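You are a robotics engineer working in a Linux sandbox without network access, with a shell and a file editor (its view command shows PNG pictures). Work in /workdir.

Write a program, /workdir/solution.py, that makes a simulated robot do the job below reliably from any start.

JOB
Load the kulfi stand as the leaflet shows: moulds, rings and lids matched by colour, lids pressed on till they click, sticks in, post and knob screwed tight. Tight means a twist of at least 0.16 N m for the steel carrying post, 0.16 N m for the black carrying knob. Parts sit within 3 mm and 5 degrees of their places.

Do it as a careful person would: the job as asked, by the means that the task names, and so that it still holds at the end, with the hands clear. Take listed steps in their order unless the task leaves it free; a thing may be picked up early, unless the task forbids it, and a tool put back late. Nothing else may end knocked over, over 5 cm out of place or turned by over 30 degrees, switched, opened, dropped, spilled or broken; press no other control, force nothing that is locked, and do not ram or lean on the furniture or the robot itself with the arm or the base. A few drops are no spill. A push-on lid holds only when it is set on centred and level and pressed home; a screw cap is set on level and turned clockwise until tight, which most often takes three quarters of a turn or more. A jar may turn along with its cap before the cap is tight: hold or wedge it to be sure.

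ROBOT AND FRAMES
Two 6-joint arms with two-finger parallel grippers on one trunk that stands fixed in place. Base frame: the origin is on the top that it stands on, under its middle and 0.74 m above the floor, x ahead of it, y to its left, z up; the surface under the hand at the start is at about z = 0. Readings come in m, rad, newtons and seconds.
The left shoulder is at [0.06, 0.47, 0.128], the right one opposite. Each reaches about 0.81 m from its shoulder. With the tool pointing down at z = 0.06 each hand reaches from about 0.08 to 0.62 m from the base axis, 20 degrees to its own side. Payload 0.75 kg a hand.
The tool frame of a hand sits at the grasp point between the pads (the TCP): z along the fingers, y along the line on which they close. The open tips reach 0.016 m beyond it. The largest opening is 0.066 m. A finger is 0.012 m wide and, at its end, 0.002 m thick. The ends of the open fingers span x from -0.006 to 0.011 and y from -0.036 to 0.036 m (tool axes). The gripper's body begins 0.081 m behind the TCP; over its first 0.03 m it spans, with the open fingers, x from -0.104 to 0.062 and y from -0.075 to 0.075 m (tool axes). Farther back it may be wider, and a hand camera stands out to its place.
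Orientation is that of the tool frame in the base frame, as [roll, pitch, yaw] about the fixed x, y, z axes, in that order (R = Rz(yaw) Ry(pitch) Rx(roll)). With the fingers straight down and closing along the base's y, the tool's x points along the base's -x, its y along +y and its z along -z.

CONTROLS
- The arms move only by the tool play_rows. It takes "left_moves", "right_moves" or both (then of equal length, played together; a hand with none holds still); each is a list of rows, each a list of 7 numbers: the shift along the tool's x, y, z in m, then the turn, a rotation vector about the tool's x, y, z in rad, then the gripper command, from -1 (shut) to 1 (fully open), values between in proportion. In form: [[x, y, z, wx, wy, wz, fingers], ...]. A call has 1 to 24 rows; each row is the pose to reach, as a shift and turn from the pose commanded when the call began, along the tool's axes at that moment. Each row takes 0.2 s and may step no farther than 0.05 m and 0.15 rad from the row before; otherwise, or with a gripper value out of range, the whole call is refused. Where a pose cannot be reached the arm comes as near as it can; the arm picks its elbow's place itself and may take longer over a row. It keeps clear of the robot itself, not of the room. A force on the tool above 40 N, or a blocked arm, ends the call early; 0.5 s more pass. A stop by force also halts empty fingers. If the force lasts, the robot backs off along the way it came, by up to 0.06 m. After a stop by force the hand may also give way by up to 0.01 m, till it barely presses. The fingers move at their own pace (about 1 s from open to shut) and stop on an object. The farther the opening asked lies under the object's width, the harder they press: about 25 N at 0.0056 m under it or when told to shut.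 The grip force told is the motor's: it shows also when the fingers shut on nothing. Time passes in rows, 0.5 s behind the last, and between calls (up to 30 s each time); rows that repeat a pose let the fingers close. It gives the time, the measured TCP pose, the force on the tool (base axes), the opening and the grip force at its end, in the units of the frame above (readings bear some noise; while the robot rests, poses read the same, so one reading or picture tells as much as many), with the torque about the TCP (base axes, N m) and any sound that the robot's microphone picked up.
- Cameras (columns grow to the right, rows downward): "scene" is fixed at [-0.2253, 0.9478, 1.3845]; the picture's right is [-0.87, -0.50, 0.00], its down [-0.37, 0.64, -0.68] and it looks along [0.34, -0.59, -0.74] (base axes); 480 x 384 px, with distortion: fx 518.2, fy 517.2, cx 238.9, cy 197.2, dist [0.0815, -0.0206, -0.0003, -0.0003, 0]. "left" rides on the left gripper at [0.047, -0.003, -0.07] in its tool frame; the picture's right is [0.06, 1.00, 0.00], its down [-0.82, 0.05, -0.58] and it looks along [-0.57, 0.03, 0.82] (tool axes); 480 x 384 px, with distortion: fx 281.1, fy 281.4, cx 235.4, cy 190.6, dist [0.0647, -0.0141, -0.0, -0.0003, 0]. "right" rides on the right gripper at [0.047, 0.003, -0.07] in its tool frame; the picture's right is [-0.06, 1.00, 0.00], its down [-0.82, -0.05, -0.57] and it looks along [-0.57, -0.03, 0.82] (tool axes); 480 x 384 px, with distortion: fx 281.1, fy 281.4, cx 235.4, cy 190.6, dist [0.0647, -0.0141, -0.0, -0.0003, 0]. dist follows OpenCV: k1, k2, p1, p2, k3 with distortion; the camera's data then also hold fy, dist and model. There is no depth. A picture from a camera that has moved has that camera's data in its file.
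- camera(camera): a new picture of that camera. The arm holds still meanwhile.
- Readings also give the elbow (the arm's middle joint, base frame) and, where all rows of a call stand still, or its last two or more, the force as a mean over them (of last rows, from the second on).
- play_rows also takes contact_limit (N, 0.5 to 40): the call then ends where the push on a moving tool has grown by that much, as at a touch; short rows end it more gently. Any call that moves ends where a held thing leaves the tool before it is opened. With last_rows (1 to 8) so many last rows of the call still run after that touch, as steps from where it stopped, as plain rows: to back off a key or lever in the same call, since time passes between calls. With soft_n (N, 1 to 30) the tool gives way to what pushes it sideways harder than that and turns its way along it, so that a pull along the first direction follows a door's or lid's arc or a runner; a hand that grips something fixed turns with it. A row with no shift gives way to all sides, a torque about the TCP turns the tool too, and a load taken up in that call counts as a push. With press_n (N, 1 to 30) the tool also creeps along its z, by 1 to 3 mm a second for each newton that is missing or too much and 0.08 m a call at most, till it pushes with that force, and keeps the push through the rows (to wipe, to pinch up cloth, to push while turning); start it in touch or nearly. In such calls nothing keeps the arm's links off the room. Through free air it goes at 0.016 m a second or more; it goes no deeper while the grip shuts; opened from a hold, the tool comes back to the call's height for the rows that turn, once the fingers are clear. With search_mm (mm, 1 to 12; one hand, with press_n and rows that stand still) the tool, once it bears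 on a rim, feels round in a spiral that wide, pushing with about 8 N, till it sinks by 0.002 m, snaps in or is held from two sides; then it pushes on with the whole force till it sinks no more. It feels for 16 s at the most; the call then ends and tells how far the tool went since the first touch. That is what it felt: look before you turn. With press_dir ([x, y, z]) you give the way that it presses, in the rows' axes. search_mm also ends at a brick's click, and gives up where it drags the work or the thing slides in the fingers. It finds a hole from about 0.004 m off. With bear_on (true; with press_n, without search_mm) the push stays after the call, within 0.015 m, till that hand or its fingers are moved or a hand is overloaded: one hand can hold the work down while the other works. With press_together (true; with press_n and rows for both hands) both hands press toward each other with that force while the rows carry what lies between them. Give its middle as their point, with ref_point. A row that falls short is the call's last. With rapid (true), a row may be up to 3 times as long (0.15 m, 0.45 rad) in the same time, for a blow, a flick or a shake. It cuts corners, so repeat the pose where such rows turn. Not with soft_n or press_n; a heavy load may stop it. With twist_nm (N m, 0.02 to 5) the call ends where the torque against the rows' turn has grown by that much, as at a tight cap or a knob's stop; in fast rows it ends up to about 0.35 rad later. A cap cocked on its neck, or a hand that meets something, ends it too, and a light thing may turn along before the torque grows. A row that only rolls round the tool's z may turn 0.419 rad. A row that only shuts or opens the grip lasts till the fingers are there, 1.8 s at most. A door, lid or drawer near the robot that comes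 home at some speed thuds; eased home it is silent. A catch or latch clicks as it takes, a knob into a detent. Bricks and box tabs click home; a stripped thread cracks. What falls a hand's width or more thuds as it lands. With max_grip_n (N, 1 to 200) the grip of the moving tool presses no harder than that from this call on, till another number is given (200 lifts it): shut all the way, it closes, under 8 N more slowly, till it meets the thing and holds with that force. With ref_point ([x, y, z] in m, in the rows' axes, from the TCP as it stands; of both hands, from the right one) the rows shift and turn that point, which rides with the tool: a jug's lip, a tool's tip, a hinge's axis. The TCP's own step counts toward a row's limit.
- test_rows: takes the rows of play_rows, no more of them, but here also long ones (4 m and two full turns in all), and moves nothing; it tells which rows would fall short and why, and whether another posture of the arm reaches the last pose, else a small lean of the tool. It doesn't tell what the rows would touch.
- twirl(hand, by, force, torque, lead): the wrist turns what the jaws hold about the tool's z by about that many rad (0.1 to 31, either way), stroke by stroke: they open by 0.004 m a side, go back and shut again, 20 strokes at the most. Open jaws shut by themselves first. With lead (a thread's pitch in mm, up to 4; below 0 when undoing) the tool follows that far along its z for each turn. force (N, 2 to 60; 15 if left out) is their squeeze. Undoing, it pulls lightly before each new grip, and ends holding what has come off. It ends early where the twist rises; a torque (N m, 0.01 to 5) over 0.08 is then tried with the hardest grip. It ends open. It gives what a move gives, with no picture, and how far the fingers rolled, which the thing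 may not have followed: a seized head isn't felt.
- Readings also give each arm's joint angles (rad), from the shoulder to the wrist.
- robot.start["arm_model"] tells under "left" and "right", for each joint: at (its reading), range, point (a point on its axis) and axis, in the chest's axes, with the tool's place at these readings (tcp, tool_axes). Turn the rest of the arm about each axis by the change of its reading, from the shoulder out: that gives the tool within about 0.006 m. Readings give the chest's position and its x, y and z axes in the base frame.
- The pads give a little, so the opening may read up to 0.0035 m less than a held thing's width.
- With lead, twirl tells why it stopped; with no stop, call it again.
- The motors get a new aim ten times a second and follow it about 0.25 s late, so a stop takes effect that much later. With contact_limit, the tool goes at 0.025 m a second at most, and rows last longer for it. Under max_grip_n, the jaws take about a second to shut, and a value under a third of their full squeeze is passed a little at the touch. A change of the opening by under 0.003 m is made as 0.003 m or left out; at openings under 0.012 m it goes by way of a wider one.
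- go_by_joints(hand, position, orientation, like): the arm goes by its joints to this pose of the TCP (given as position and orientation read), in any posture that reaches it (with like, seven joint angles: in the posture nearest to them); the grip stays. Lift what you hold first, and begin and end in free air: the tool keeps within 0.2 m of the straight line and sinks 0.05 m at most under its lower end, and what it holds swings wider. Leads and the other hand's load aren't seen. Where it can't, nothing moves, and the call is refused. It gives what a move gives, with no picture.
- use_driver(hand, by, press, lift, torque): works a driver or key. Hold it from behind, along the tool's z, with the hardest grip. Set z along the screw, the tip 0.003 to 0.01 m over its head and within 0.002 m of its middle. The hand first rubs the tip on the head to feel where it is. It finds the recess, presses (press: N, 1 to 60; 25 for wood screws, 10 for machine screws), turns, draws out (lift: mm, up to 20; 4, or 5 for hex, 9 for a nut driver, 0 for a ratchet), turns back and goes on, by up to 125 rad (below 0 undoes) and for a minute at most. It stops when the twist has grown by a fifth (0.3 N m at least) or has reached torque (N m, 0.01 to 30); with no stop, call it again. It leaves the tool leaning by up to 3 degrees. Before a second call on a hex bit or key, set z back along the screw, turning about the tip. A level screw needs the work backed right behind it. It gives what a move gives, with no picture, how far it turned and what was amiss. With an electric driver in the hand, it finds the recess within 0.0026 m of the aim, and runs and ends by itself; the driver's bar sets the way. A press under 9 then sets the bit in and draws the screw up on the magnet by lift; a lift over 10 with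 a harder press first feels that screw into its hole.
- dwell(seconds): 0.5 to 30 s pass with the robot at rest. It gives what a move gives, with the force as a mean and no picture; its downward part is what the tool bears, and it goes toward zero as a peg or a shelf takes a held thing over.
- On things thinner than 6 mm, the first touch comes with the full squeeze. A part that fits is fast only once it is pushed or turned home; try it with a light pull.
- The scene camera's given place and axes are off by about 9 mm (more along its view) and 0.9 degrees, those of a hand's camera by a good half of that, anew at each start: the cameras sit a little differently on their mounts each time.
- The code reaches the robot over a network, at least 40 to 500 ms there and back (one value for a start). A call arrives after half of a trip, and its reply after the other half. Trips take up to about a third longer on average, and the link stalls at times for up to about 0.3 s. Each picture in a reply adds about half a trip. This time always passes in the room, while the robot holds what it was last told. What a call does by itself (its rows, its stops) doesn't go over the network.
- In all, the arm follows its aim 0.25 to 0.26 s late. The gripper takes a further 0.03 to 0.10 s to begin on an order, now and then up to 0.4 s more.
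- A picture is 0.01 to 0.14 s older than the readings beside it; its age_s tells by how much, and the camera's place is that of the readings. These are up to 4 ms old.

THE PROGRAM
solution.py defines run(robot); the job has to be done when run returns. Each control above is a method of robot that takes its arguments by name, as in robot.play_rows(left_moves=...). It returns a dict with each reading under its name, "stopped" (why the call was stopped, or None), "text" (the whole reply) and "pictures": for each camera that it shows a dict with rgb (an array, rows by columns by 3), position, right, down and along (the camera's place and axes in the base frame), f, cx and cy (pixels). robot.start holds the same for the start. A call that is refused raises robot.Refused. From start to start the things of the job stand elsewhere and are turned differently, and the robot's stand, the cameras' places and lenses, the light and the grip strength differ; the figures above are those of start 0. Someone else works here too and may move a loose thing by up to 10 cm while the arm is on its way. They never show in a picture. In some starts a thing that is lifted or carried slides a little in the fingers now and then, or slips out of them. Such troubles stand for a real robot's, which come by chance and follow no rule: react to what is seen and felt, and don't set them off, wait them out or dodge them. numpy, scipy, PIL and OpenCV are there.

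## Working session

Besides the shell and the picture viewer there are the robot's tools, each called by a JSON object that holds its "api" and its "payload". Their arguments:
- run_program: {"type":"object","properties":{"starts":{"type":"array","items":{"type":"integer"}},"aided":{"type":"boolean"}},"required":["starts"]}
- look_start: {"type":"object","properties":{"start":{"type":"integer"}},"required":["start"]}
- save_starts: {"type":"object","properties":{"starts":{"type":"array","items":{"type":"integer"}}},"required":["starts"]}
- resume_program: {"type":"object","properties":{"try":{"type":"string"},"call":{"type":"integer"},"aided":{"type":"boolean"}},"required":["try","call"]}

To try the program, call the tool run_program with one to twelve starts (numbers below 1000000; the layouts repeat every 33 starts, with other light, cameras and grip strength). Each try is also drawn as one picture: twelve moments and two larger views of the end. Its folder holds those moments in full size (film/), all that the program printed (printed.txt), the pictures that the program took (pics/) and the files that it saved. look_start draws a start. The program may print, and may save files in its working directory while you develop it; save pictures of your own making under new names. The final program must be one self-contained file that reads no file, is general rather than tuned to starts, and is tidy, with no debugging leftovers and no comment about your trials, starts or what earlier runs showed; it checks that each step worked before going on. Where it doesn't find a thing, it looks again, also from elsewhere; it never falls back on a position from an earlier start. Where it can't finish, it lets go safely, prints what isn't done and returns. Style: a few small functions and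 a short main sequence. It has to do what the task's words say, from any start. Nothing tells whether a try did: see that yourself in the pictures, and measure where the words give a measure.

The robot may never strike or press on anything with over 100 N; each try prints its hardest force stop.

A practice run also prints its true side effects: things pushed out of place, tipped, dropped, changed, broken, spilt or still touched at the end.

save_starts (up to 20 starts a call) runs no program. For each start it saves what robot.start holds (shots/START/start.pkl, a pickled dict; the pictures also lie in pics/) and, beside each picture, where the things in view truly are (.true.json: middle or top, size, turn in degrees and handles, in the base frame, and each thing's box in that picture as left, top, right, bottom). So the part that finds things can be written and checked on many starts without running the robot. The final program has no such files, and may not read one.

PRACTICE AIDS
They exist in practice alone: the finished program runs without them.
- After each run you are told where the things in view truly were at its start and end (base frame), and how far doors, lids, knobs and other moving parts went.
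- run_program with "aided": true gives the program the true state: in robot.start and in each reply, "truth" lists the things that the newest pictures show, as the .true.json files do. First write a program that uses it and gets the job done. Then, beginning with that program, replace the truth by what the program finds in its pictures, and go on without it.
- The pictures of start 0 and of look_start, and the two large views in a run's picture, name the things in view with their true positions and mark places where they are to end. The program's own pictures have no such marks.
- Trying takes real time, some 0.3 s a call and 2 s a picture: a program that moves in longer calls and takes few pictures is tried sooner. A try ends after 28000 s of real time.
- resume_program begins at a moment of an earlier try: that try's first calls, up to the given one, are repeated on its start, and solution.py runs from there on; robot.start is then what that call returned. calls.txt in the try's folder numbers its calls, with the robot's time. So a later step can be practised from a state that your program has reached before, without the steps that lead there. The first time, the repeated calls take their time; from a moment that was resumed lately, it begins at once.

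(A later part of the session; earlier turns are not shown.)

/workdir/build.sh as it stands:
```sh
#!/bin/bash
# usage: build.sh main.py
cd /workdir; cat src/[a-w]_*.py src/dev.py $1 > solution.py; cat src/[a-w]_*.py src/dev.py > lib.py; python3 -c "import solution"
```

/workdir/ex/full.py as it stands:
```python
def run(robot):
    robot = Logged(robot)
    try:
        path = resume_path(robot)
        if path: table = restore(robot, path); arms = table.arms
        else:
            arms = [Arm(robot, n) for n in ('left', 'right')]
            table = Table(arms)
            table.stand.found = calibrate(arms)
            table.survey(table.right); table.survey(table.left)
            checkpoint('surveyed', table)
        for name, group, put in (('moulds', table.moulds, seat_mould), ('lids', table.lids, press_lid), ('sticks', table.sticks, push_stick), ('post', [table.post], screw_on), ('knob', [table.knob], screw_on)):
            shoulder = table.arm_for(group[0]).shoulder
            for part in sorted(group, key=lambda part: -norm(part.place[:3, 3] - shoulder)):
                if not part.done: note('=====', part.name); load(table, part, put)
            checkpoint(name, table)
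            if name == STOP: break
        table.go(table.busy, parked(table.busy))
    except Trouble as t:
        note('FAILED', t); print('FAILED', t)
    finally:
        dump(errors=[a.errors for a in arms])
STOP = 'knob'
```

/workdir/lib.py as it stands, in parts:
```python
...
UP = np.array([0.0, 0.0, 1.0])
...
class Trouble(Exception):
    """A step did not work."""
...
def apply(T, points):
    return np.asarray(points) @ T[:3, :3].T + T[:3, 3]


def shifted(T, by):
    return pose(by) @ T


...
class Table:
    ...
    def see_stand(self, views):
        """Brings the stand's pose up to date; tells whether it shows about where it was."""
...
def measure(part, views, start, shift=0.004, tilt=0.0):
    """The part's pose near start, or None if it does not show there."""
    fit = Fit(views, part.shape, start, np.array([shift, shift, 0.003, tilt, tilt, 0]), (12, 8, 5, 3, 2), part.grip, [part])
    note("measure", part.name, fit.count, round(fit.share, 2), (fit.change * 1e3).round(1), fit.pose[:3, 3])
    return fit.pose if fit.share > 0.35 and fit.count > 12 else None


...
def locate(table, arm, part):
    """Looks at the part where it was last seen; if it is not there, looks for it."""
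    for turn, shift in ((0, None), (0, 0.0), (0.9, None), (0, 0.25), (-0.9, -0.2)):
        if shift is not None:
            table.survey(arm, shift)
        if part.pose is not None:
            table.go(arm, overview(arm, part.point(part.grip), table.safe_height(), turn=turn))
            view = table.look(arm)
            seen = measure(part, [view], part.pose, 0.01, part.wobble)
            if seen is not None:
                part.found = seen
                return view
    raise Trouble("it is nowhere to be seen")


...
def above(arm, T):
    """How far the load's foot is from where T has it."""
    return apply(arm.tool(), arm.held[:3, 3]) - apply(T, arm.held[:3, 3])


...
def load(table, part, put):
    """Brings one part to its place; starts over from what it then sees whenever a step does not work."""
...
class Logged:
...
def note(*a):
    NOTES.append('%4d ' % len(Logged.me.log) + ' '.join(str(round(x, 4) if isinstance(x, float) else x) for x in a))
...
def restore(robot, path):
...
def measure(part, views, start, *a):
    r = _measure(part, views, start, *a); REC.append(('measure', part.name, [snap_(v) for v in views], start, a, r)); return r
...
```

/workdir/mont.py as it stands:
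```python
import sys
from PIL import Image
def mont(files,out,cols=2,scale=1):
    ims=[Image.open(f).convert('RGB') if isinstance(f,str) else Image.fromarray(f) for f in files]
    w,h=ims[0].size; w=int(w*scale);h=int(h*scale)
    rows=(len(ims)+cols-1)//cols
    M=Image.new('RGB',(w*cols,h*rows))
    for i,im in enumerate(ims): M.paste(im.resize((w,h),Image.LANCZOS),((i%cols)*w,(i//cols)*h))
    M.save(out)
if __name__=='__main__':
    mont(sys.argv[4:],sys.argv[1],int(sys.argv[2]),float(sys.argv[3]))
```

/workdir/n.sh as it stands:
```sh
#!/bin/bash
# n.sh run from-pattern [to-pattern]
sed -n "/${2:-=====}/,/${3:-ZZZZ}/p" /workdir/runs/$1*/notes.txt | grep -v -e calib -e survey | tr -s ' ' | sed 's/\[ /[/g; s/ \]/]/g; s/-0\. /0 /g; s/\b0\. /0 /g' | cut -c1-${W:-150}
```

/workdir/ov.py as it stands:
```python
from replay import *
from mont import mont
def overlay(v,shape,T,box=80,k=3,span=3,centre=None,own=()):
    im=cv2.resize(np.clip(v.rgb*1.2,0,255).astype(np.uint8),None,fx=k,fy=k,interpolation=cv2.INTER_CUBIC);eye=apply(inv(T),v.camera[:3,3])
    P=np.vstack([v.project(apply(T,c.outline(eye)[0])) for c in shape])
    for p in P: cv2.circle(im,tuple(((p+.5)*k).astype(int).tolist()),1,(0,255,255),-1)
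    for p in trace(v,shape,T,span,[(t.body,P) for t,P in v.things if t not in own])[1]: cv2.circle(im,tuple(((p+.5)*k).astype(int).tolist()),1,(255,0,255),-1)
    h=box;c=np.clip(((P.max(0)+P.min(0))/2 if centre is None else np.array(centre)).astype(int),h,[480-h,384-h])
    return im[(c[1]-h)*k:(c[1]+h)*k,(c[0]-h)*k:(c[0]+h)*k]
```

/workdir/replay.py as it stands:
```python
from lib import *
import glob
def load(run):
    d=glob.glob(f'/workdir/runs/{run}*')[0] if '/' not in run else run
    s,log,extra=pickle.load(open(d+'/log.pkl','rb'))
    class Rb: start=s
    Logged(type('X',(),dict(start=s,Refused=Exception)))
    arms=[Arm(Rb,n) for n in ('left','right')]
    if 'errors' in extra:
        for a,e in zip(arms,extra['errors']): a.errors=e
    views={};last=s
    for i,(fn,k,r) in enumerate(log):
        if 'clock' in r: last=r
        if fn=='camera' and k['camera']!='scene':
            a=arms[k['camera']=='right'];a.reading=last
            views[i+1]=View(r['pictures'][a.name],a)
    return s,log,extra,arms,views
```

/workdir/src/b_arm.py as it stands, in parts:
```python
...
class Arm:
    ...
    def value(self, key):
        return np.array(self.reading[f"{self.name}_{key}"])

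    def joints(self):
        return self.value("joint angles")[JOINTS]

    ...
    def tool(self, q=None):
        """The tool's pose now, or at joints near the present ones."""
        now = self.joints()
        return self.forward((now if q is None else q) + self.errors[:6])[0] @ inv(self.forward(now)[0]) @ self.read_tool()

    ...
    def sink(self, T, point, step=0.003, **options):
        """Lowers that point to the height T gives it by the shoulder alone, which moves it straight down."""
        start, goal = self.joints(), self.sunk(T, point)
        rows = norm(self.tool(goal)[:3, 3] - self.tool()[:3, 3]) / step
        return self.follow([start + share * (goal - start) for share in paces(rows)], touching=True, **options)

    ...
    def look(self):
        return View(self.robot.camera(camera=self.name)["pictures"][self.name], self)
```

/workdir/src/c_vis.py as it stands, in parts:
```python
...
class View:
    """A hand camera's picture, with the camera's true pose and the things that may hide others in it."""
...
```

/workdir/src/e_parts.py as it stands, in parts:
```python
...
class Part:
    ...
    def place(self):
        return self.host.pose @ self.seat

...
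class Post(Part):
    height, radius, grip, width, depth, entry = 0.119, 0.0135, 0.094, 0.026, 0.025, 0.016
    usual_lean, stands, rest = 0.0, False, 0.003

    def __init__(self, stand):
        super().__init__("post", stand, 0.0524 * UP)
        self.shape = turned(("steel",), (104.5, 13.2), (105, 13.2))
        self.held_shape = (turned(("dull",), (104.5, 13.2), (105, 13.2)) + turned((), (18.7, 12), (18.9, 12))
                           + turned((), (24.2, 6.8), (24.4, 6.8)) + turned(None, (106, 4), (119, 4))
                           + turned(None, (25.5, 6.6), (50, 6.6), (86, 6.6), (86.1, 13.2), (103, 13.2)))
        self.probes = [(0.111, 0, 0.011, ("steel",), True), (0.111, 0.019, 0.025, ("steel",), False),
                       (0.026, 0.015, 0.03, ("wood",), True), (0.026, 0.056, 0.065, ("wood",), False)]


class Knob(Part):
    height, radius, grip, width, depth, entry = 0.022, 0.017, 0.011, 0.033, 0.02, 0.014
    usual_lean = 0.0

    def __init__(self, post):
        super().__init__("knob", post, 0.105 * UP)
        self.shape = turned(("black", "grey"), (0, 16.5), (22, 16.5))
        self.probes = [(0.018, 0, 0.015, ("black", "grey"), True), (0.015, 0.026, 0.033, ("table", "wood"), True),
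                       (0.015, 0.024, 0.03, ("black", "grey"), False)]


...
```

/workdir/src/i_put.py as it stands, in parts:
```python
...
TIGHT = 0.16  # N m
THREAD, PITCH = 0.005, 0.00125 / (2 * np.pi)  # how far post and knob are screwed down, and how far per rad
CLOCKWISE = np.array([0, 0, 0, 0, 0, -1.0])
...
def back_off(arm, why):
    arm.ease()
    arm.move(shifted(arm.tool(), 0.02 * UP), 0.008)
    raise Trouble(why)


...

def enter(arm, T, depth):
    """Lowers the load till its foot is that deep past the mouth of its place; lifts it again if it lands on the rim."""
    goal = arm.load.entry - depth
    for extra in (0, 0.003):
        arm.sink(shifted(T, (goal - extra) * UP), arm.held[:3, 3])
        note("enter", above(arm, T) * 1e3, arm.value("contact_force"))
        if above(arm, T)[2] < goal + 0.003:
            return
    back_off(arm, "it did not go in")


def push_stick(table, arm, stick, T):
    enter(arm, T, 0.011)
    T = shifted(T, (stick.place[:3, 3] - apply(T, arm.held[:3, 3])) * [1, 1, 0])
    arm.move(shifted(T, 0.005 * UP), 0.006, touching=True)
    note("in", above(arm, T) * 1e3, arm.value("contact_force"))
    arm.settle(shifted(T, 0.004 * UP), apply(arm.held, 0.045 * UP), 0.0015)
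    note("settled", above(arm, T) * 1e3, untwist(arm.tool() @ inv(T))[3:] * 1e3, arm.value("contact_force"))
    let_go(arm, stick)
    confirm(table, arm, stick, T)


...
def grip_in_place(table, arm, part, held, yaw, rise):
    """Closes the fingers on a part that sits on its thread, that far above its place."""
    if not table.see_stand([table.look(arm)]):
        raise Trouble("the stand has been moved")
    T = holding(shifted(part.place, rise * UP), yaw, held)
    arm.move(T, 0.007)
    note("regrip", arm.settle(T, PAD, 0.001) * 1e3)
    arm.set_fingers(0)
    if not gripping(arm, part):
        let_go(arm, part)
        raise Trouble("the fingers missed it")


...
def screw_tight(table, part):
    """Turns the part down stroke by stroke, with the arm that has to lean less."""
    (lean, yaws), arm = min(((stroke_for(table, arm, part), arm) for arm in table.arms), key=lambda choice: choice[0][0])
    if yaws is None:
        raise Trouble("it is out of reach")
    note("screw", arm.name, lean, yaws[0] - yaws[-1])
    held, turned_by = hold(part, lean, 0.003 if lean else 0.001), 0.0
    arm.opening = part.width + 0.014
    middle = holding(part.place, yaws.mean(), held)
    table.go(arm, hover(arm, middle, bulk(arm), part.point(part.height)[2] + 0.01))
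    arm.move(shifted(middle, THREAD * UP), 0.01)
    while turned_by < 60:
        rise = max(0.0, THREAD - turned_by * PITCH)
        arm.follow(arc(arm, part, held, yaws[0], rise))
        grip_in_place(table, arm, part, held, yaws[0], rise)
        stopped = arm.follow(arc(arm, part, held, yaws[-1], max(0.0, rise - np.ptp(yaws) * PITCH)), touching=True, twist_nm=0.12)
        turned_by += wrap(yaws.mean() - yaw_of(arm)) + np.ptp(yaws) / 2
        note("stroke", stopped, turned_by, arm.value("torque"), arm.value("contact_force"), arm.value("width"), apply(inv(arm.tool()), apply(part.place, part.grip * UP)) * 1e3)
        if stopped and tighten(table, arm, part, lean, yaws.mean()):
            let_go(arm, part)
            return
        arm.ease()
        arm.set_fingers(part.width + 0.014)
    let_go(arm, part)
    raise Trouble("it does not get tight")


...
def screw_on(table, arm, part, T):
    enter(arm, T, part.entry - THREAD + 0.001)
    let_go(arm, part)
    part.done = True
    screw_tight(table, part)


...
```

{"api": "resume_program", "payload": {"try": "023_start38", "call": 569}}

```text
start 38: the program ran to its end; ended at 1062 s after 158 calls; force stops 0; side effects: ku knob is still touched; picture: runs/024_start38/film.png
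truly, at the start (base frame, m): kulfi stand middle [0.318, 0.027, 0.034], turned -91.0 degrees; red kulfi mould middle [0.382, 0.204, 0.054], turned -93.0 degrees; kulfi stick middle [0.451, -0.119, 0.051], turned -89.0 degrees; yellow kulfi mould middle [0.137, 0.21, 0.048], turned 45.0 degrees; kulfi stick middle [0.452, -0.174, 0.051], turned -89.0 degrees; green kulfi mould middle [0.457, 0.201, 0.054], turned -93.0 degrees; kulfi stick middle [0.454, -0.229, 0.051], turned -89.0 degrees; blue kulfi mould middle [0.215, 0.251, 0.048], turned -144.0 degrees; orange kulfi mould middle [0.386, 0.284, 0.054], turned -93.0 degrees; kulfi stick middle [0.512, -0.172, 0.051], turned -89.0 degrees; purple kulfi mould middle [0.461, 0.281, 0.054], turned -93.0 degrees; kulfi stick middle [0.514, -0.227, 0.051], turned -89.0 degrees; red mould lid middle [0.327, -0.203, 0.007], turned -117.0 degrees; yellow mould lid middle [0.116, -0.291, 0.007], turned 166.0 degrees; green mould lid middle [0.152, -0.087, 0.007], turned 163.0 degrees; blue mould lid middle [0.351, -0.332, 0.007], turned -166.0 degrees
truly, at the end (base frame, m): kulfi stand middle [0.319, 0.028, 0.034], turned -90.0 degrees; red kulfi mould middle [0.319, -0.04, 0.056], turned -116.0 degrees; kulfi stick middle [0.26, 0.063, 0.101], turned -56.0 degrees; yellow kulfi mould middle [0.377, -0.007, 0.056], turned 61.0 degrees; kulfi stick middle [0.379, 0.061, 0.101], turned -64.0 degrees; green kulfi mould middle [0.378, 0.061, 0.056], turned -94.0 degrees; kulfi stick middle [0.319, 0.095, 0.101], turned -57.0 degrees; blue kulfi mould middle [0.319, 0.096, 0.056], turned -145.0 degrees; kulfi stick middle [0.319, -0.04, 0.101], turned -63.0 degrees; orange kulfi mould middle [0.26, 0.062, 0.056],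 turned -127.0 degrees; kulfi stick middle [0.26, -0.006, 0.101], turned -53.0 degrees; purple kulfi mould middle [0.26, -0.005, 0.056], turned -136.0 degrees; kulfi stick middle [0.377, -0.007, 0.101], turned -66.0 degrees; red mould lid middle [0.319, -0.04, 0.101], turned -154.0 degrees; yellow mould lid middle [0.377, -0.007, 0.101], turned 147.0 degrees; green mould lid middle [0.378, 0.061, 0.101], turned 142.0 degrees
post: it did not go in
post: it did not go in
knob: it did not go in
knob: it did not go in
knob: it did not go in
FAILED giving up on the knob
```

```bash
cd /workdir; W=220 ./n.sh 024 resume
```

```text
 0 resume (np.float64(0.0031750422649761394), '/workdir/runs/023_start38/cp_sticks.pkl')
 0 CHECKPOINT moulds
 0 CHECKPOINT lids
 0 CHECKPOINT sticks
 0 ===== post
 3 measure post 41 0.85 [1.7 0.1 2.4 0 0 0.] [0.5727 0.3761 0.0024]
 3 plan post cost 0.075 lean 0.05 turn -0.0
 5 measure post 42 0.88 [0.2 -0.1 0.8 0 0 0.] [0.5729 0.3759 0.0032]
 7 at [-0.6223 0.1916 0.5527]
 8 grip 0.0248 33.0
 9 leave 0.0 -0.0
 11 in hand post 60 0.9 [-1.1 0.8 1.7 2.6 19.2 -0.] w 0.0248
 11 stand 169 0.49 [0 0.3 -0.3 0.1 0 2.9] [0.3158 0.0256 -0.0003]
 14 in hand post 55 0.82 [-0.1 0.1 0.1 -0.7 -1.7 -0.] w 0.0248
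 14 stand 274 0.44 [0.5 -0.1 -0.4 -0.2 -0.1 -0.4] [0.3156 0.0251 -0.0004]
 16 over [-0.0969 -0.1892 -0.] [0.6172 -0.7163 25.715]
 17 enter [2.2566 -6.4059 17.6584] [-1.9 2.4 9.6]
 18 enter [2.2335 -6.2208 17.5466] [-1.4 2.9 13.1]
 20 TROUBLE post: it did not go in
 20 leave 0.0 -0.0
 22 in hand post 61 0.91 [0.1 -0.1 -2.5 -1.5 41.7 0.] w 0.0248
 22 stand 177 0.53 [-0.5 0.3 -0.3 -0.1 0.1 -0.1] [0.3159 0.0256 -0.0003]
 25 in hand post 54 0.81 [-2.1 0 1.7 -1.5 -22.7 -0.] w 0.0248
 25 stand 274 0.46 [0.4 -0.2 -0.3 -0.2 -0.1 0.1] [0.3157 0.0252 -0.0003]
 28 over [0.6719 -0.7309 -0.] [0.1347 -0.6792 32.0659]
 29 enter [-0.1665 0.3789 8.7645] [-2.5 7.1 1.6]
 30 enter [-0.2187 0.2211 8.753] [-3. 5.8 7.8]
 32 TROUBLE post: it did not go in
 32 leave 0.0 -0.0
 34 in hand post 59 0.88 [1.9 0.1 -1.8 -3.5 -0.5 -0.] w 0.0248
 34 stand 174 0.51 [-0.5 0.1 -0.2 0 0 0.4] [0.3158 0.0257 -0.0002]
 37 in hand post 57 0.85 [0.1 0 -0.2 0.3 0.3 0.] w 0.0248
 37 stand 255 0.42 [0.6 -0.1 -0.4 -0.1 -0.2 -0.5] [0.3157 0.0251 -0.0004]
 39 over [-0.2983 0.3506 -0.] [0.8777 -1.3542 26.9278]
 40 enter [0.5137 -0.9156 8.1982] [-3.5 4.6 -1.3]
 41 enter [0.0778 -0.2089 6.7885] [-6.5 9.1 1.5]
 44 screw left 0.0 5.4
 48 stand 129 0.41 [-0.3 -0.3 -0.4 -0.3 0.4 -4.2] [0.3154 0.0255 -0.0004]
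 52 regrip [-0.7276 -0.542 0.4306]
 55 stroke None 5.4085 [-0.12 -0.06 0.13] [-0.9 0.5 1.6] 0.0248 [2.5256 -0.6237 11.5398]
 60 stand 115 0.39 [-0.2 0 -0.5 -0.3 0.3 -0.3] [0.3154 0.0256 -0.0005]
 63 regrip [-0.5279 -0.0401 -0.7641]
 66 stroke None 10.8068 [-0.06 0.21 0.09] [4.3 -7.5 0.1] 0.0248 [0.5125 0.4547 11.7925]
 71 stand 121 0.4 [-1.1 0.9 -0.5 -0.2 0.5 14.5] [0.3164 0.0267 -0.0005]
 74 regrip [0.1595 -0.8455 1.2039]
 77 stroke None 16.2098 [-0.09 0.05 0.11] [-0.2 -0.6 -0.1] 0.0251 [1.4771 -0.8708 8.9138]
 82 stand 122 0.41 [0.2 -0.2 -0.3 -0.3 0.4 0.7] [0.3162 0.0265 -0.0003]
 85 regrip [1.019 -0.3136 -0.3929]
 88 stroke None 21.6141 [-0.18 -0.09 0.1] [-0.7 -2.1 3.] 0.0248 [1.1347 -0.6042 8.628]
 93 stand 127 0.42 [-0.1 0.2 -0.3 -0.3 0.5 -0.9] [0.3164 0.0267 -0.0003]
 96 regrip [0.6301 -0.6836 0.0955]
 99 ! play_rows stopped in row 4 (left hand): the torque grew by the amount asked; the commanded pose is now the measured one {}
 99 stroke stopped in row 4 (left hand): the torque grew by the amount asked; the commanded pose is now the measured one 25.0518 [0.07 0.12 -0.25] [2.1 -2.6 1.6] 0.0248 [0.8687 0.0242 8.4102]
 106 stand 131 0.42 [0.4 0.2 -0.4 0.1 0 6.2] [0.3165 0.0262 -0.0004]
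 110 regrip [-0.1199 -0.3188 -0.7155]
 114 tighten 0.0625 [0.3]
 117 CHECKPOINT post
 117 ===== knob
 119 measure knob 56 0.9 [-1.5 0.8 3.9 0 0 0.] [0.4525 0.3708 0.0039]
 119 plan knob cost 0.42 lean 0.1 turn -0.9
 121 measure knob 50 0.81 [0.4 -0.3 -2.2 0 0 0.] [0.4529 0.3705 0.0017]
 123 at [0.4668 -1.2634 -0.2318]
 124 grip 0.0317 32.8
 125 leave 0.0 -0.0
 127 in hand knob 31 0.91 [1.6 0.7 -1.7 -1. -26.1 -0.] w 0.0317
 127 stand 159 0.54 [-1.1 0.6 -0.3 0 0.1 -0.6] [0.3172 0.0273 -0.0003]
 130 in hand knob 23 0.68 [-0.1 0.1 0 0.2 -19.9 0.] w 0.0317
 130 stand 229 0.39 [0.4 -0.5 -0.2 -0.1 -0.1 2.4] [0.3166 0.0269 -0.0002]
 133 over [-0.1037 0.266 0.] [-0.4776 0.7248 25.9542]
 134 enter [0.4058 -0.0516 11.2372] [-5. 5.3 6.7]
 135 enter [0.5259 -0.1539 11.2751] [-3. 4.6 9.4]
 137 TROUBLE knob: it did not go in
 137 leave 0.0 -0.0
 139 in hand knob 31 0.94 [0.1 -0.1 0 -0.8 -11.5 -0.] w 0.0317
 139 stand 167 0.54 [-0.5 0.2 -0.3 -0.1 0.1 -1.4] [0.3168 0.0274 -0.0003]
 142 in hand knob 24 0.73 [-0.2 0 0.2 -0.2 -12.2 -0.] w 0.0314
 142 stand 243 0.41 [0.8 -0.1 -0.4 -0.3 0 1.1] [0.3167 0.0266 -0.0004]
 144 over [-0.1865 -0.2581 0.] [-0.4235 1.3146 26.6527]
 145 enter [0.2836 0.2578 11.539] [-7.8 12.4 4.5]
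 146 enter [0.1758 0.2564 11.477] [-8.1 13.3 6.5]
 148 TROUBLE knob: it did not go in
 148 leave 0.4041 -0.0
 150 in hand knob 30 0.91 [0.3 0 -0.1 -0.1 -16.7 -0.] w 0.0314
 150 stand 163 0.55 [-0.4 0.2 -0.3 -0.1 0.1 -1.5] [0.3169 0.027 -0.0003]
 153 in hand knob 24 0.73 [-0.4 0 0.4 -0.8 -12.1 -0.] w 0.0314
 153 stand 278 0.48 [0.5 -0.1 -0.5 -0.1 0 1.] [0.3168 0.0265 -0.0005]
 154 over [0.2313 -0.3791 0.] [-0.8386 1.4311 26.6161]
 155 enter [0.0783 0.7276 11.9296] [0.3 0.9 11.]
 156 enter [0.0771 0.6676 11.8154] [-7. 12.2 9.]
 158 TROUBLE knob: it did not go in
 158 FAILED giving up on the knob
```

```bash
cd /workdir; cat > rp.py <<'E'
from ov import *
def load2(run, base):
    """a resumed run: base = checkpoint path it was resumed from"""
    s,log,extra=pickle.load(open(glob.glob(f'/workdir/runs/{run}*')[0]+'/log.pkl','rb'))
    class R: start=s; Refused=Exception
    L=Logged(R); table=restore(L,base); arms=table.arms
    V={};last=arms[0].reading
    for i,(fn,k,r) in enumerate(log):
        if 'clock' in r: last=r
        if fn=='camera' and k['camera']!='scene':
            a=arms[k['camera']=='right'];a.reading=last;V[i+1]=View(r['pictures'][a.name],a)
    P={t.name:t for t in (table.stand,*table.parts)}
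    for kind,name,vs,start,a,res in extra['rec']:
        for i,th in vs: V[i].things=[(P[n],T) for n,T in th]
    return log,extra,table,V,P
E
cat > t2.py <<'E'
from rp import *
log,extra,table,V,P=load2('024','runs/023_start38/cp_sticks.pkl')
mont([V[i].lens['rgb'] for i in (11,14,106,119,121,127,130,48,37)],'v/a.png',3,.95)
E
python3 t2.py
```

```text
(no output)
```

View /workdir/v/a.png

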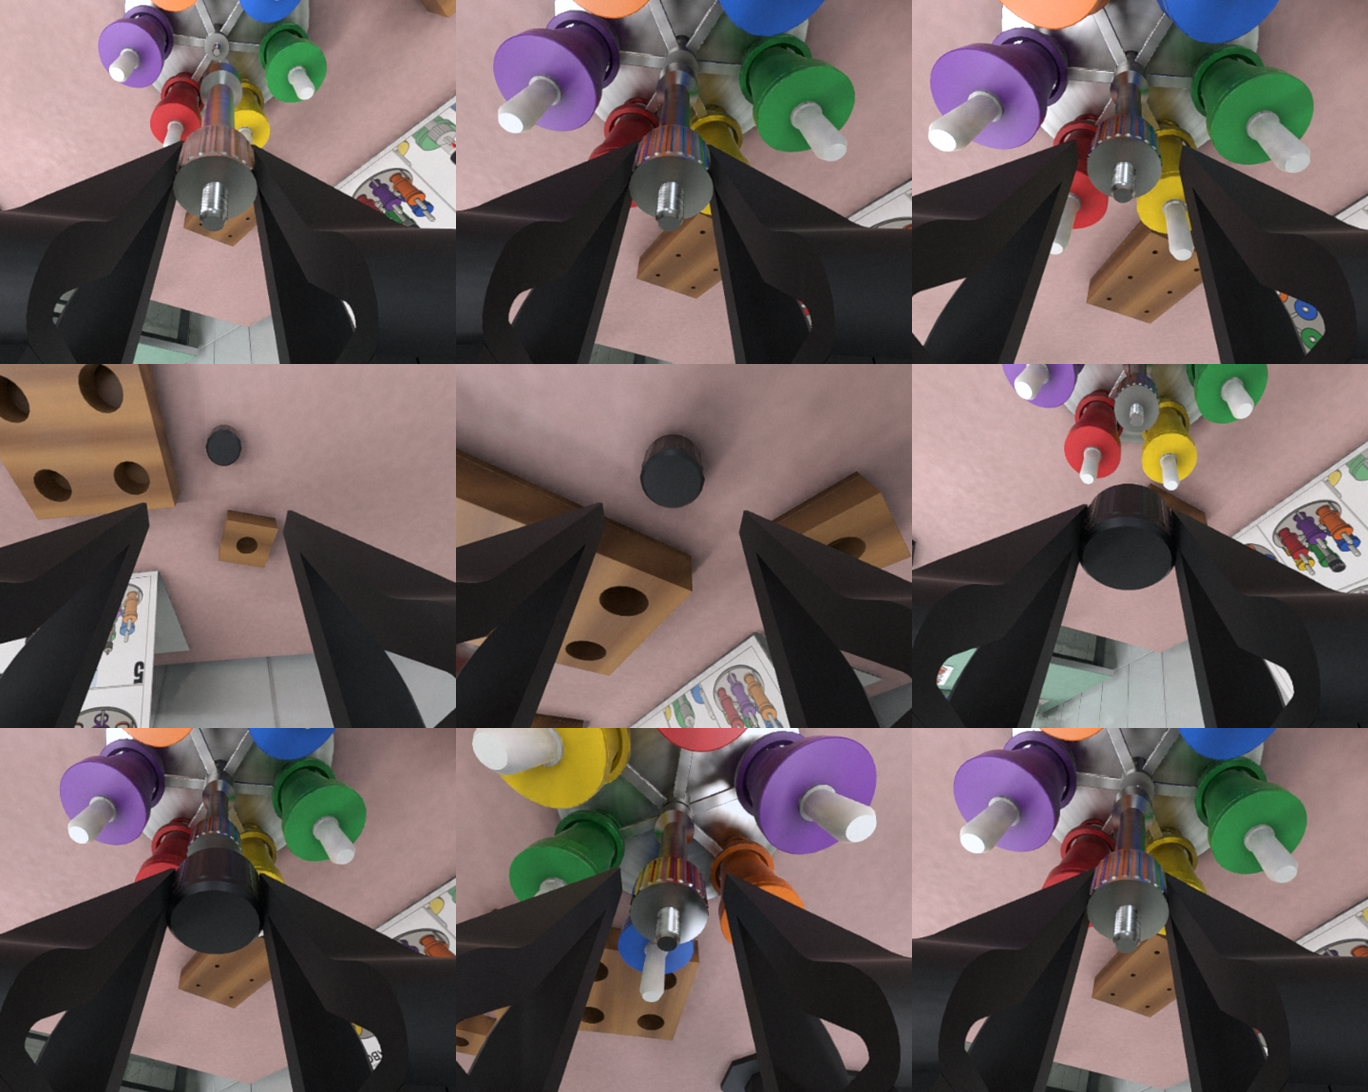

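```bash
cd /workdir; python3 - <<'E'
p='src/i_put.py'; s=open(p).read()
old=s[s.index('def enter('):s.index('def push_stick')]
new='''def enter(arm, T, below):
    """Lowers the load till its foot is less than that far above its place; lifts it again if it lands on the rim."""
    for extra in (0.003, 0.006):
        arm.sink(shifted(T, (below - extra) * UP), arm.held[:3, 3])
        note("enter", above(arm, T) * 1e3, arm.value("contact_force"))
        if above(arm, T)[2] < below:
            return
    back_off(arm, "it did not go in")


'''
s=s.replace(old,new)
s=s.replace("enter(arm, T, 0.011)","enter(arm, T, stick.entry - 0.008)")
s=s.replace("    enter(arm, T, part.entry - THREAD + 0.001)\n","    enter(arm, T, (part.entry + part.thread) / 2 + 0.001)\n    arm.sink(shifted(T, (part.thread - 0.001) * UP), arm.held[:3, 3]); note('down', above(arm, T) * 1e3, arm.value('contact_force'))\n")
s=s.replace("THREAD, PITCH = 0.005, 0.00125 / (2 * np.pi)  # how far post and knob are screwed down, and how far per rad","PITCH = 0.00125 / (2 * np.pi)  # m per rad")
s=s.replace("THREAD","part.thread").replace("while turned_by < 60:","while turned_by < 80:")
s=s.replace('''    if not table.see_stand([table.look(arm)]):
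        raise Trouble("the stand has been moved")
''','''    view = table.look(arm)
    if not table.see_stand([view]):
        raise Trouble("the stand has been moved")
    measure(part, [view], shifted(part.place, rise * UP), 0.0001); note('rise', rise, part.place[:3, 3])
''')
open(p,'w').write(s)
p='src/e_parts.py'; s=open(p).read()
s=s.replace("usual_lean, stands, rest = 0.0, False, 0.003","usual_lean, stands, rest, thread = 0.0, False, 0.003, 0.005")
s=s.replace("    usual_lean = 0.0\n","    usual_lean, sway, thread = 0.0, 0.01, 0.011\n")
open(p,'w').write(s)
E
./build.sh ex/full.py; sed -n 684,687p runs/024_start38/calls.txt
```

```text
684 998.5 s play_rows
685 999.5 s play_rows
686 1001.3 s play_rows
687 1004.7 s play_rows
```

{"api": "resume_program", "payload": {"try": "024_start38", "call": 686}}

```text
start 38: the program ran to its end; ended at 1097 s after 56 calls; force stops 1, the hardest at 40 N; side effects: ku knob is still touched; ku mould blue does not stay where it was left; ku lid green does not stay where it was left; ku mould orange does not stay where it was left; ku stick6 does not stay where it was left; ku post does not stay where it was left; picture: runs/025_start38/film.png
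truly, at the start (base frame, m): kulfi stand middle [0.318, 0.027, 0.034], turned -91.0 degrees; red kulfi mould middle [0.382, 0.204, 0.054], turned -93.0 degrees; kulfi stick middle [0.451, -0.119, 0.051], turned -89.0 degrees; yellow kulfi mould middle [0.137, 0.21, 0.048], turned 45.0 degrees; kulfi stick middle [0.452, -0.174, 0.051], turned -89.0 degrees; green kulfi mould middle [0.457, 0.201, 0.054], turned -93.0 degrees; kulfi stick middle [0.454, -0.229, 0.051], turned -89.0 degrees; blue kulfi mould middle [0.215, 0.251, 0.048], turned -144.0 degrees; orange kulfi mould middle [0.386, 0.284, 0.054], turned -93.0 degrees; kulfi stick middle [0.512, -0.172, 0.051], turned -89.0 degrees; purple kulfi mould middle [0.461, 0.281, 0.054], turned -93.0 degrees; kulfi stick middle [0.514, -0.227, 0.051], turned -89.0 degrees; red mould lid middle [0.327, -0.203, 0.007], turned -117.0 degrees; yellow mould lid middle [0.116, -0.291, 0.007], turned 166.0 degrees; green mould lid middle [0.152, -0.087, 0.007], turned 163.0 degrees; blue mould lid middle [0.351, -0.332, 0.007], turned -166.0 degrees
truly, at the end (base frame, m): kulfi stand middle [0.328, 0.021, 0.061], turned -89.0 degrees; red kulfi mould middle [0.33, -0.048, 0.082], turned -114.0 degrees; kulfi stick middle [0.268, 0.052, 0.129], turned -54.0 degrees; yellow kulfi mould middle [0.388, -0.013, 0.082], turned 63.0 degrees; kulfi stick middle [0.387, 0.055, 0.129], turned -62.0 degrees; green kulfi mould middle [0.386, 0.055, 0.084], turned -92.0 degrees; kulfi stick middle [0.326, 0.087, 0.129], turned -55.0 degrees; blue kulfi mould middle [0.327, 0.088, 0.084], turned -143.0 degrees; kulfi stick middle [0.33, -0.049, 0.127], turned -61.0 degrees; orange kulfi mould middle [0.268, 0.053, 0.084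], turned -125.0 degrees; kulfi stick middle [0.271, -0.016, 0.127], turned -52.0 degrees; purple kulfi mould middle [0.271, -0.015, 0.082], turned -134.0 degrees; kulfi stick middle [0.388, -0.014, 0.127], turned -64.0 degrees; red mould lid middle [0.33, -0.049, 0.127], turned -152.0 degrees; yellow mould lid middle [0.388, -0.014, 0.128], turned 149.0 degrees; green mould lid middle [0.386, 0.054, 0.129], turned 144.0 degrees
knob: the stand has been moved
knob: the stand has been moved
knob: the left hand met something or lost its load
FAILED giving up on the knob
```

```bash
cd /workdir; W=220 ./n.sh 025 resume | grep -v -e " stand " -e regrip
```

```text
 0 resume (np.float64(0.004983137947810476), '/workdir/runs/024_start38/cp_post.pkl')
 0 CHECKPOINT moulds
 0 CHECKPOINT lids
 0 CHECKPOINT sticks
 0 CHECKPOINT post
 0 ===== knob
 2 measure knob 58 0.94 [-0.6 0.3 4. 0 0 0.] [0.4534 0.3703 0.004]
 2 plan knob cost 0.42 lean 0.1 turn -0.9
 4 measure knob 40 0.65 [-0.2 0.3 -1.7 0 0 -0.] [0.4532 0.3707 0.0023]
 11 at [0.8169 -0.7084 0.0774]
 12 grip 0.0323 32.9
 13 leave 0.0 -0.0
 15 in hand knob 29 0.76 [2.1 0.9 -2. 0.2 -0.5 -0.] w 0.0323
 18 in hand knob 24 0.63 [0 0 0 0.5 -0.7 0.] w 0.0323
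 24 over [0.7933 0.7313 0.] [-1.3397 0.2239 25.5121]
 25 enter [0.2473 0.5638 11.6602] [-2.3 6.5 0.9]
 26 down [0.2473 0.5638 11.6602] [0.2 -1.1 4.9]
 29 screw left 0.0 5.4
 33 measure knob 29 0.51 [0 0.1 -0.1 0 0 0.] [0.3159 0.0273 0.1679]
 33 rise 0.011 [0.3158 0.0273 0.157]
 37 stroke None 5.3963 [-0.11 0.06 0.12] [-3.9 8.3 -3.2] 0.0327 [4.0897 5.4614 18.5513]
 45 measure knob 43 0.69 [-7. 2.4 11.2 0 0 0.] [0.3184 0.0342 0.1683]
 45 plan knob cost 0.15 lean 0.1 turn -0.0
 47 measure knob 38 0.61 [-6.7 2.4 10.7 0 0 -0.] [0.3184 0.0339 0.1677]
 51 at [-1.3595 -0.036 0.9827]
 52 grip 0.0327 33.2
 53 leave 0.0 -0.0
 55 in hand knob 25 0.68 [1.3 0.8 -1.5 -0.8 -0.4 -0.] w 0.0327
 55 REFIND STAND
 55 leave 0.0 -0.0
 56 ! play_rows stopped in row 3 (left hand): the force on the tool passed its limit at 40 N (the readings are from after the stop); the commanded pose is now the measured one {}
 56 TROUBLE knob: the left hand met something or lost its load
 56 FAILED giving up on the knob
```

```bash
cd /workdir; W=220 ./n.sh 025 "screw left" "plan knob"; cat > t2.py <<'E'
from rp import *
log,extra,table,V,P=load2('025','runs/024_start38/cp_post.pkl')
a=table.arms[0]
for i in range(26,45):
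    fn,k,r=log[i-1]
    if 'clock' in r:
        a.reading=r; T=a.tool(); print(i,len(k['left_moves']),apply(T,[0,0,.008]),T[:2,2],a.joints(),a.value('contact_force'),a.value('width'))
ids=[i for i in V if 30<i<48]; print(ids)
mont([V[i].lens['rgb'] for i in ids],'v/a.png',2,1.2)
E
python3 t2.py
```

```text
 29 screw left 0.0 5.4
 33 stand 126 0.41 [-0.5 -0.6 -0.4 -0.3 0.3 -4.9] [0.3157 0.0273 -0.0004]
 33 measure knob 29 0.51 [0 0.1 -0.1 0 0 0.] [0.3159 0.0273 0.1679]
 33 rise 0.011 [0.3158 0.0273 0.157]
 34 regrip [0.5272 -0.3396 -0.7608]
 37 stroke None 5.3963 [-0.11 0.06 0.12] [-3.9 8.3 -3.2] 0.0327 [4.0897 5.4614 18.5513]
 42 stand 65 0.24 [-5. 1.7 0 0 0.1 52.9] [0.3177 0.0323 -0.]
 42 TROUBLE knob: the stand has been moved
 45 measure knob 43 0.69 [-7. 2.4 11.2 0 0 0.] [0.3184 0.0342 0.1683]
 45 plan knob cost 0.15 lean 0.1 turn -0.0
26 2 [0.316  0.0265 0.1819] [ 0.0503 -0.0809] [1.014 0.487 0.997 0.054 1.59  0.072] [ 0.2 -1.1  4.9] 0.0323
27 3 [0.3162 0.0265 0.1819] [ 0.0504 -0.0809] [1.014 0.487 0.998 0.054 1.588 0.07 ] [ 4.  -7.   5.1] 0.0323
28 1 [0.316  0.0271 0.1807] [ 0.0498 -0.0765] [1.014 0.487 1.002 0.052 1.588 0.072] [-0.4  1.1 -1.6] 0.0436
29 6 [0.3139 0.0319 0.2398] [ 0.0497 -0.0783] [1.012 0.517 0.752 0.051 1.808 0.072] [-6.5  9.8 -5.5] 0.0436
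30 4 [0.3152 0.0254 0.1991] [-0.0086  0.0129] [1.014 0.628 0.696 0.058 1.861 0.066] [-4.8  5.8 -1.7] 0.0475
31 3 [0.3169 0.0267 0.1791] [0.0054 0.001 ] [1.012 0.579 0.848 0.052 1.738 0.073] [  6.6 -10.9   2.6] 0.0475
32 22 [0.3186 0.0284 0.1796] [0.0087 0.0013] [1.009 0.576 0.853 0.047 1.735 2.768] [ 3.  -5.4 -0.2] 0.0475
34 2 [0.3152 0.0286 0.1798] [-0.0053 -0.0001] [1.009 0.572 0.86  0.061 1.738 2.772] [ 5.3 -9.7  2.9] 0.0475
35 1 [0.3157 0.0299 0.1795] [-0.0068  0.0038] [1.007 0.571 0.86  0.061 1.742 2.773] [ 6.8 -8.9  2.4] 0.0327
36 24 [0.3191 0.0291 0.1792] [ 0.0019 -0.0073] [ 1.004  0.569  0.866  0.058  1.726 -0.251] [ 5.1 -4.4  0.8] 0.0327
37 19 [0.3156 0.0339 0.1787] [-0.0097  0.0131] [ 1.005  0.564  0.878  0.058  1.742 -2.634] [-3.9  8.3 -3.2] 0.0327
38 3 [0.3157 0.0339 0.1786] [-0.0088  0.0128] [ 1.005  0.564  0.876  0.058  1.742 -2.635] [-2.6  3.8  0.1] 0.0327
39 1 [0.3149 0.0342 0.1786] [-0.0112  0.0166] [ 1.005  0.564  0.876  0.058  1.747 -2.635] [-5.   6.2 -3.4] 0.0469
40 24 [0.3152 0.033  0.1777] [-0.0097  0.0103] [1.005 0.565 0.878 0.059 1.74  0.386] [ 4.6 -6.9  2.3] 0.0469
41 19 [0.315  0.0341 0.1781] [-0.0108  0.0179] [1.005 0.564 0.876 0.058 1.747 2.763] [-0.9  1.3 -1.2] 0.0469
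43 24 [0.3157 0.0302 0.2412] [ 0.0448 -0.0771] [1.009 0.538 0.71  0.056 1.833 0.553] [  7.2 -11.6   5. ] 0.0528
44 6 [0.3149 0.0298 0.2453] [ 0.0701 -0.1264] [1.009 0.476 0.805 0.059 1.744 0.066] [ 7.3 -9.8  4.3] 0.0528
[33, 42, 45, 47]
```

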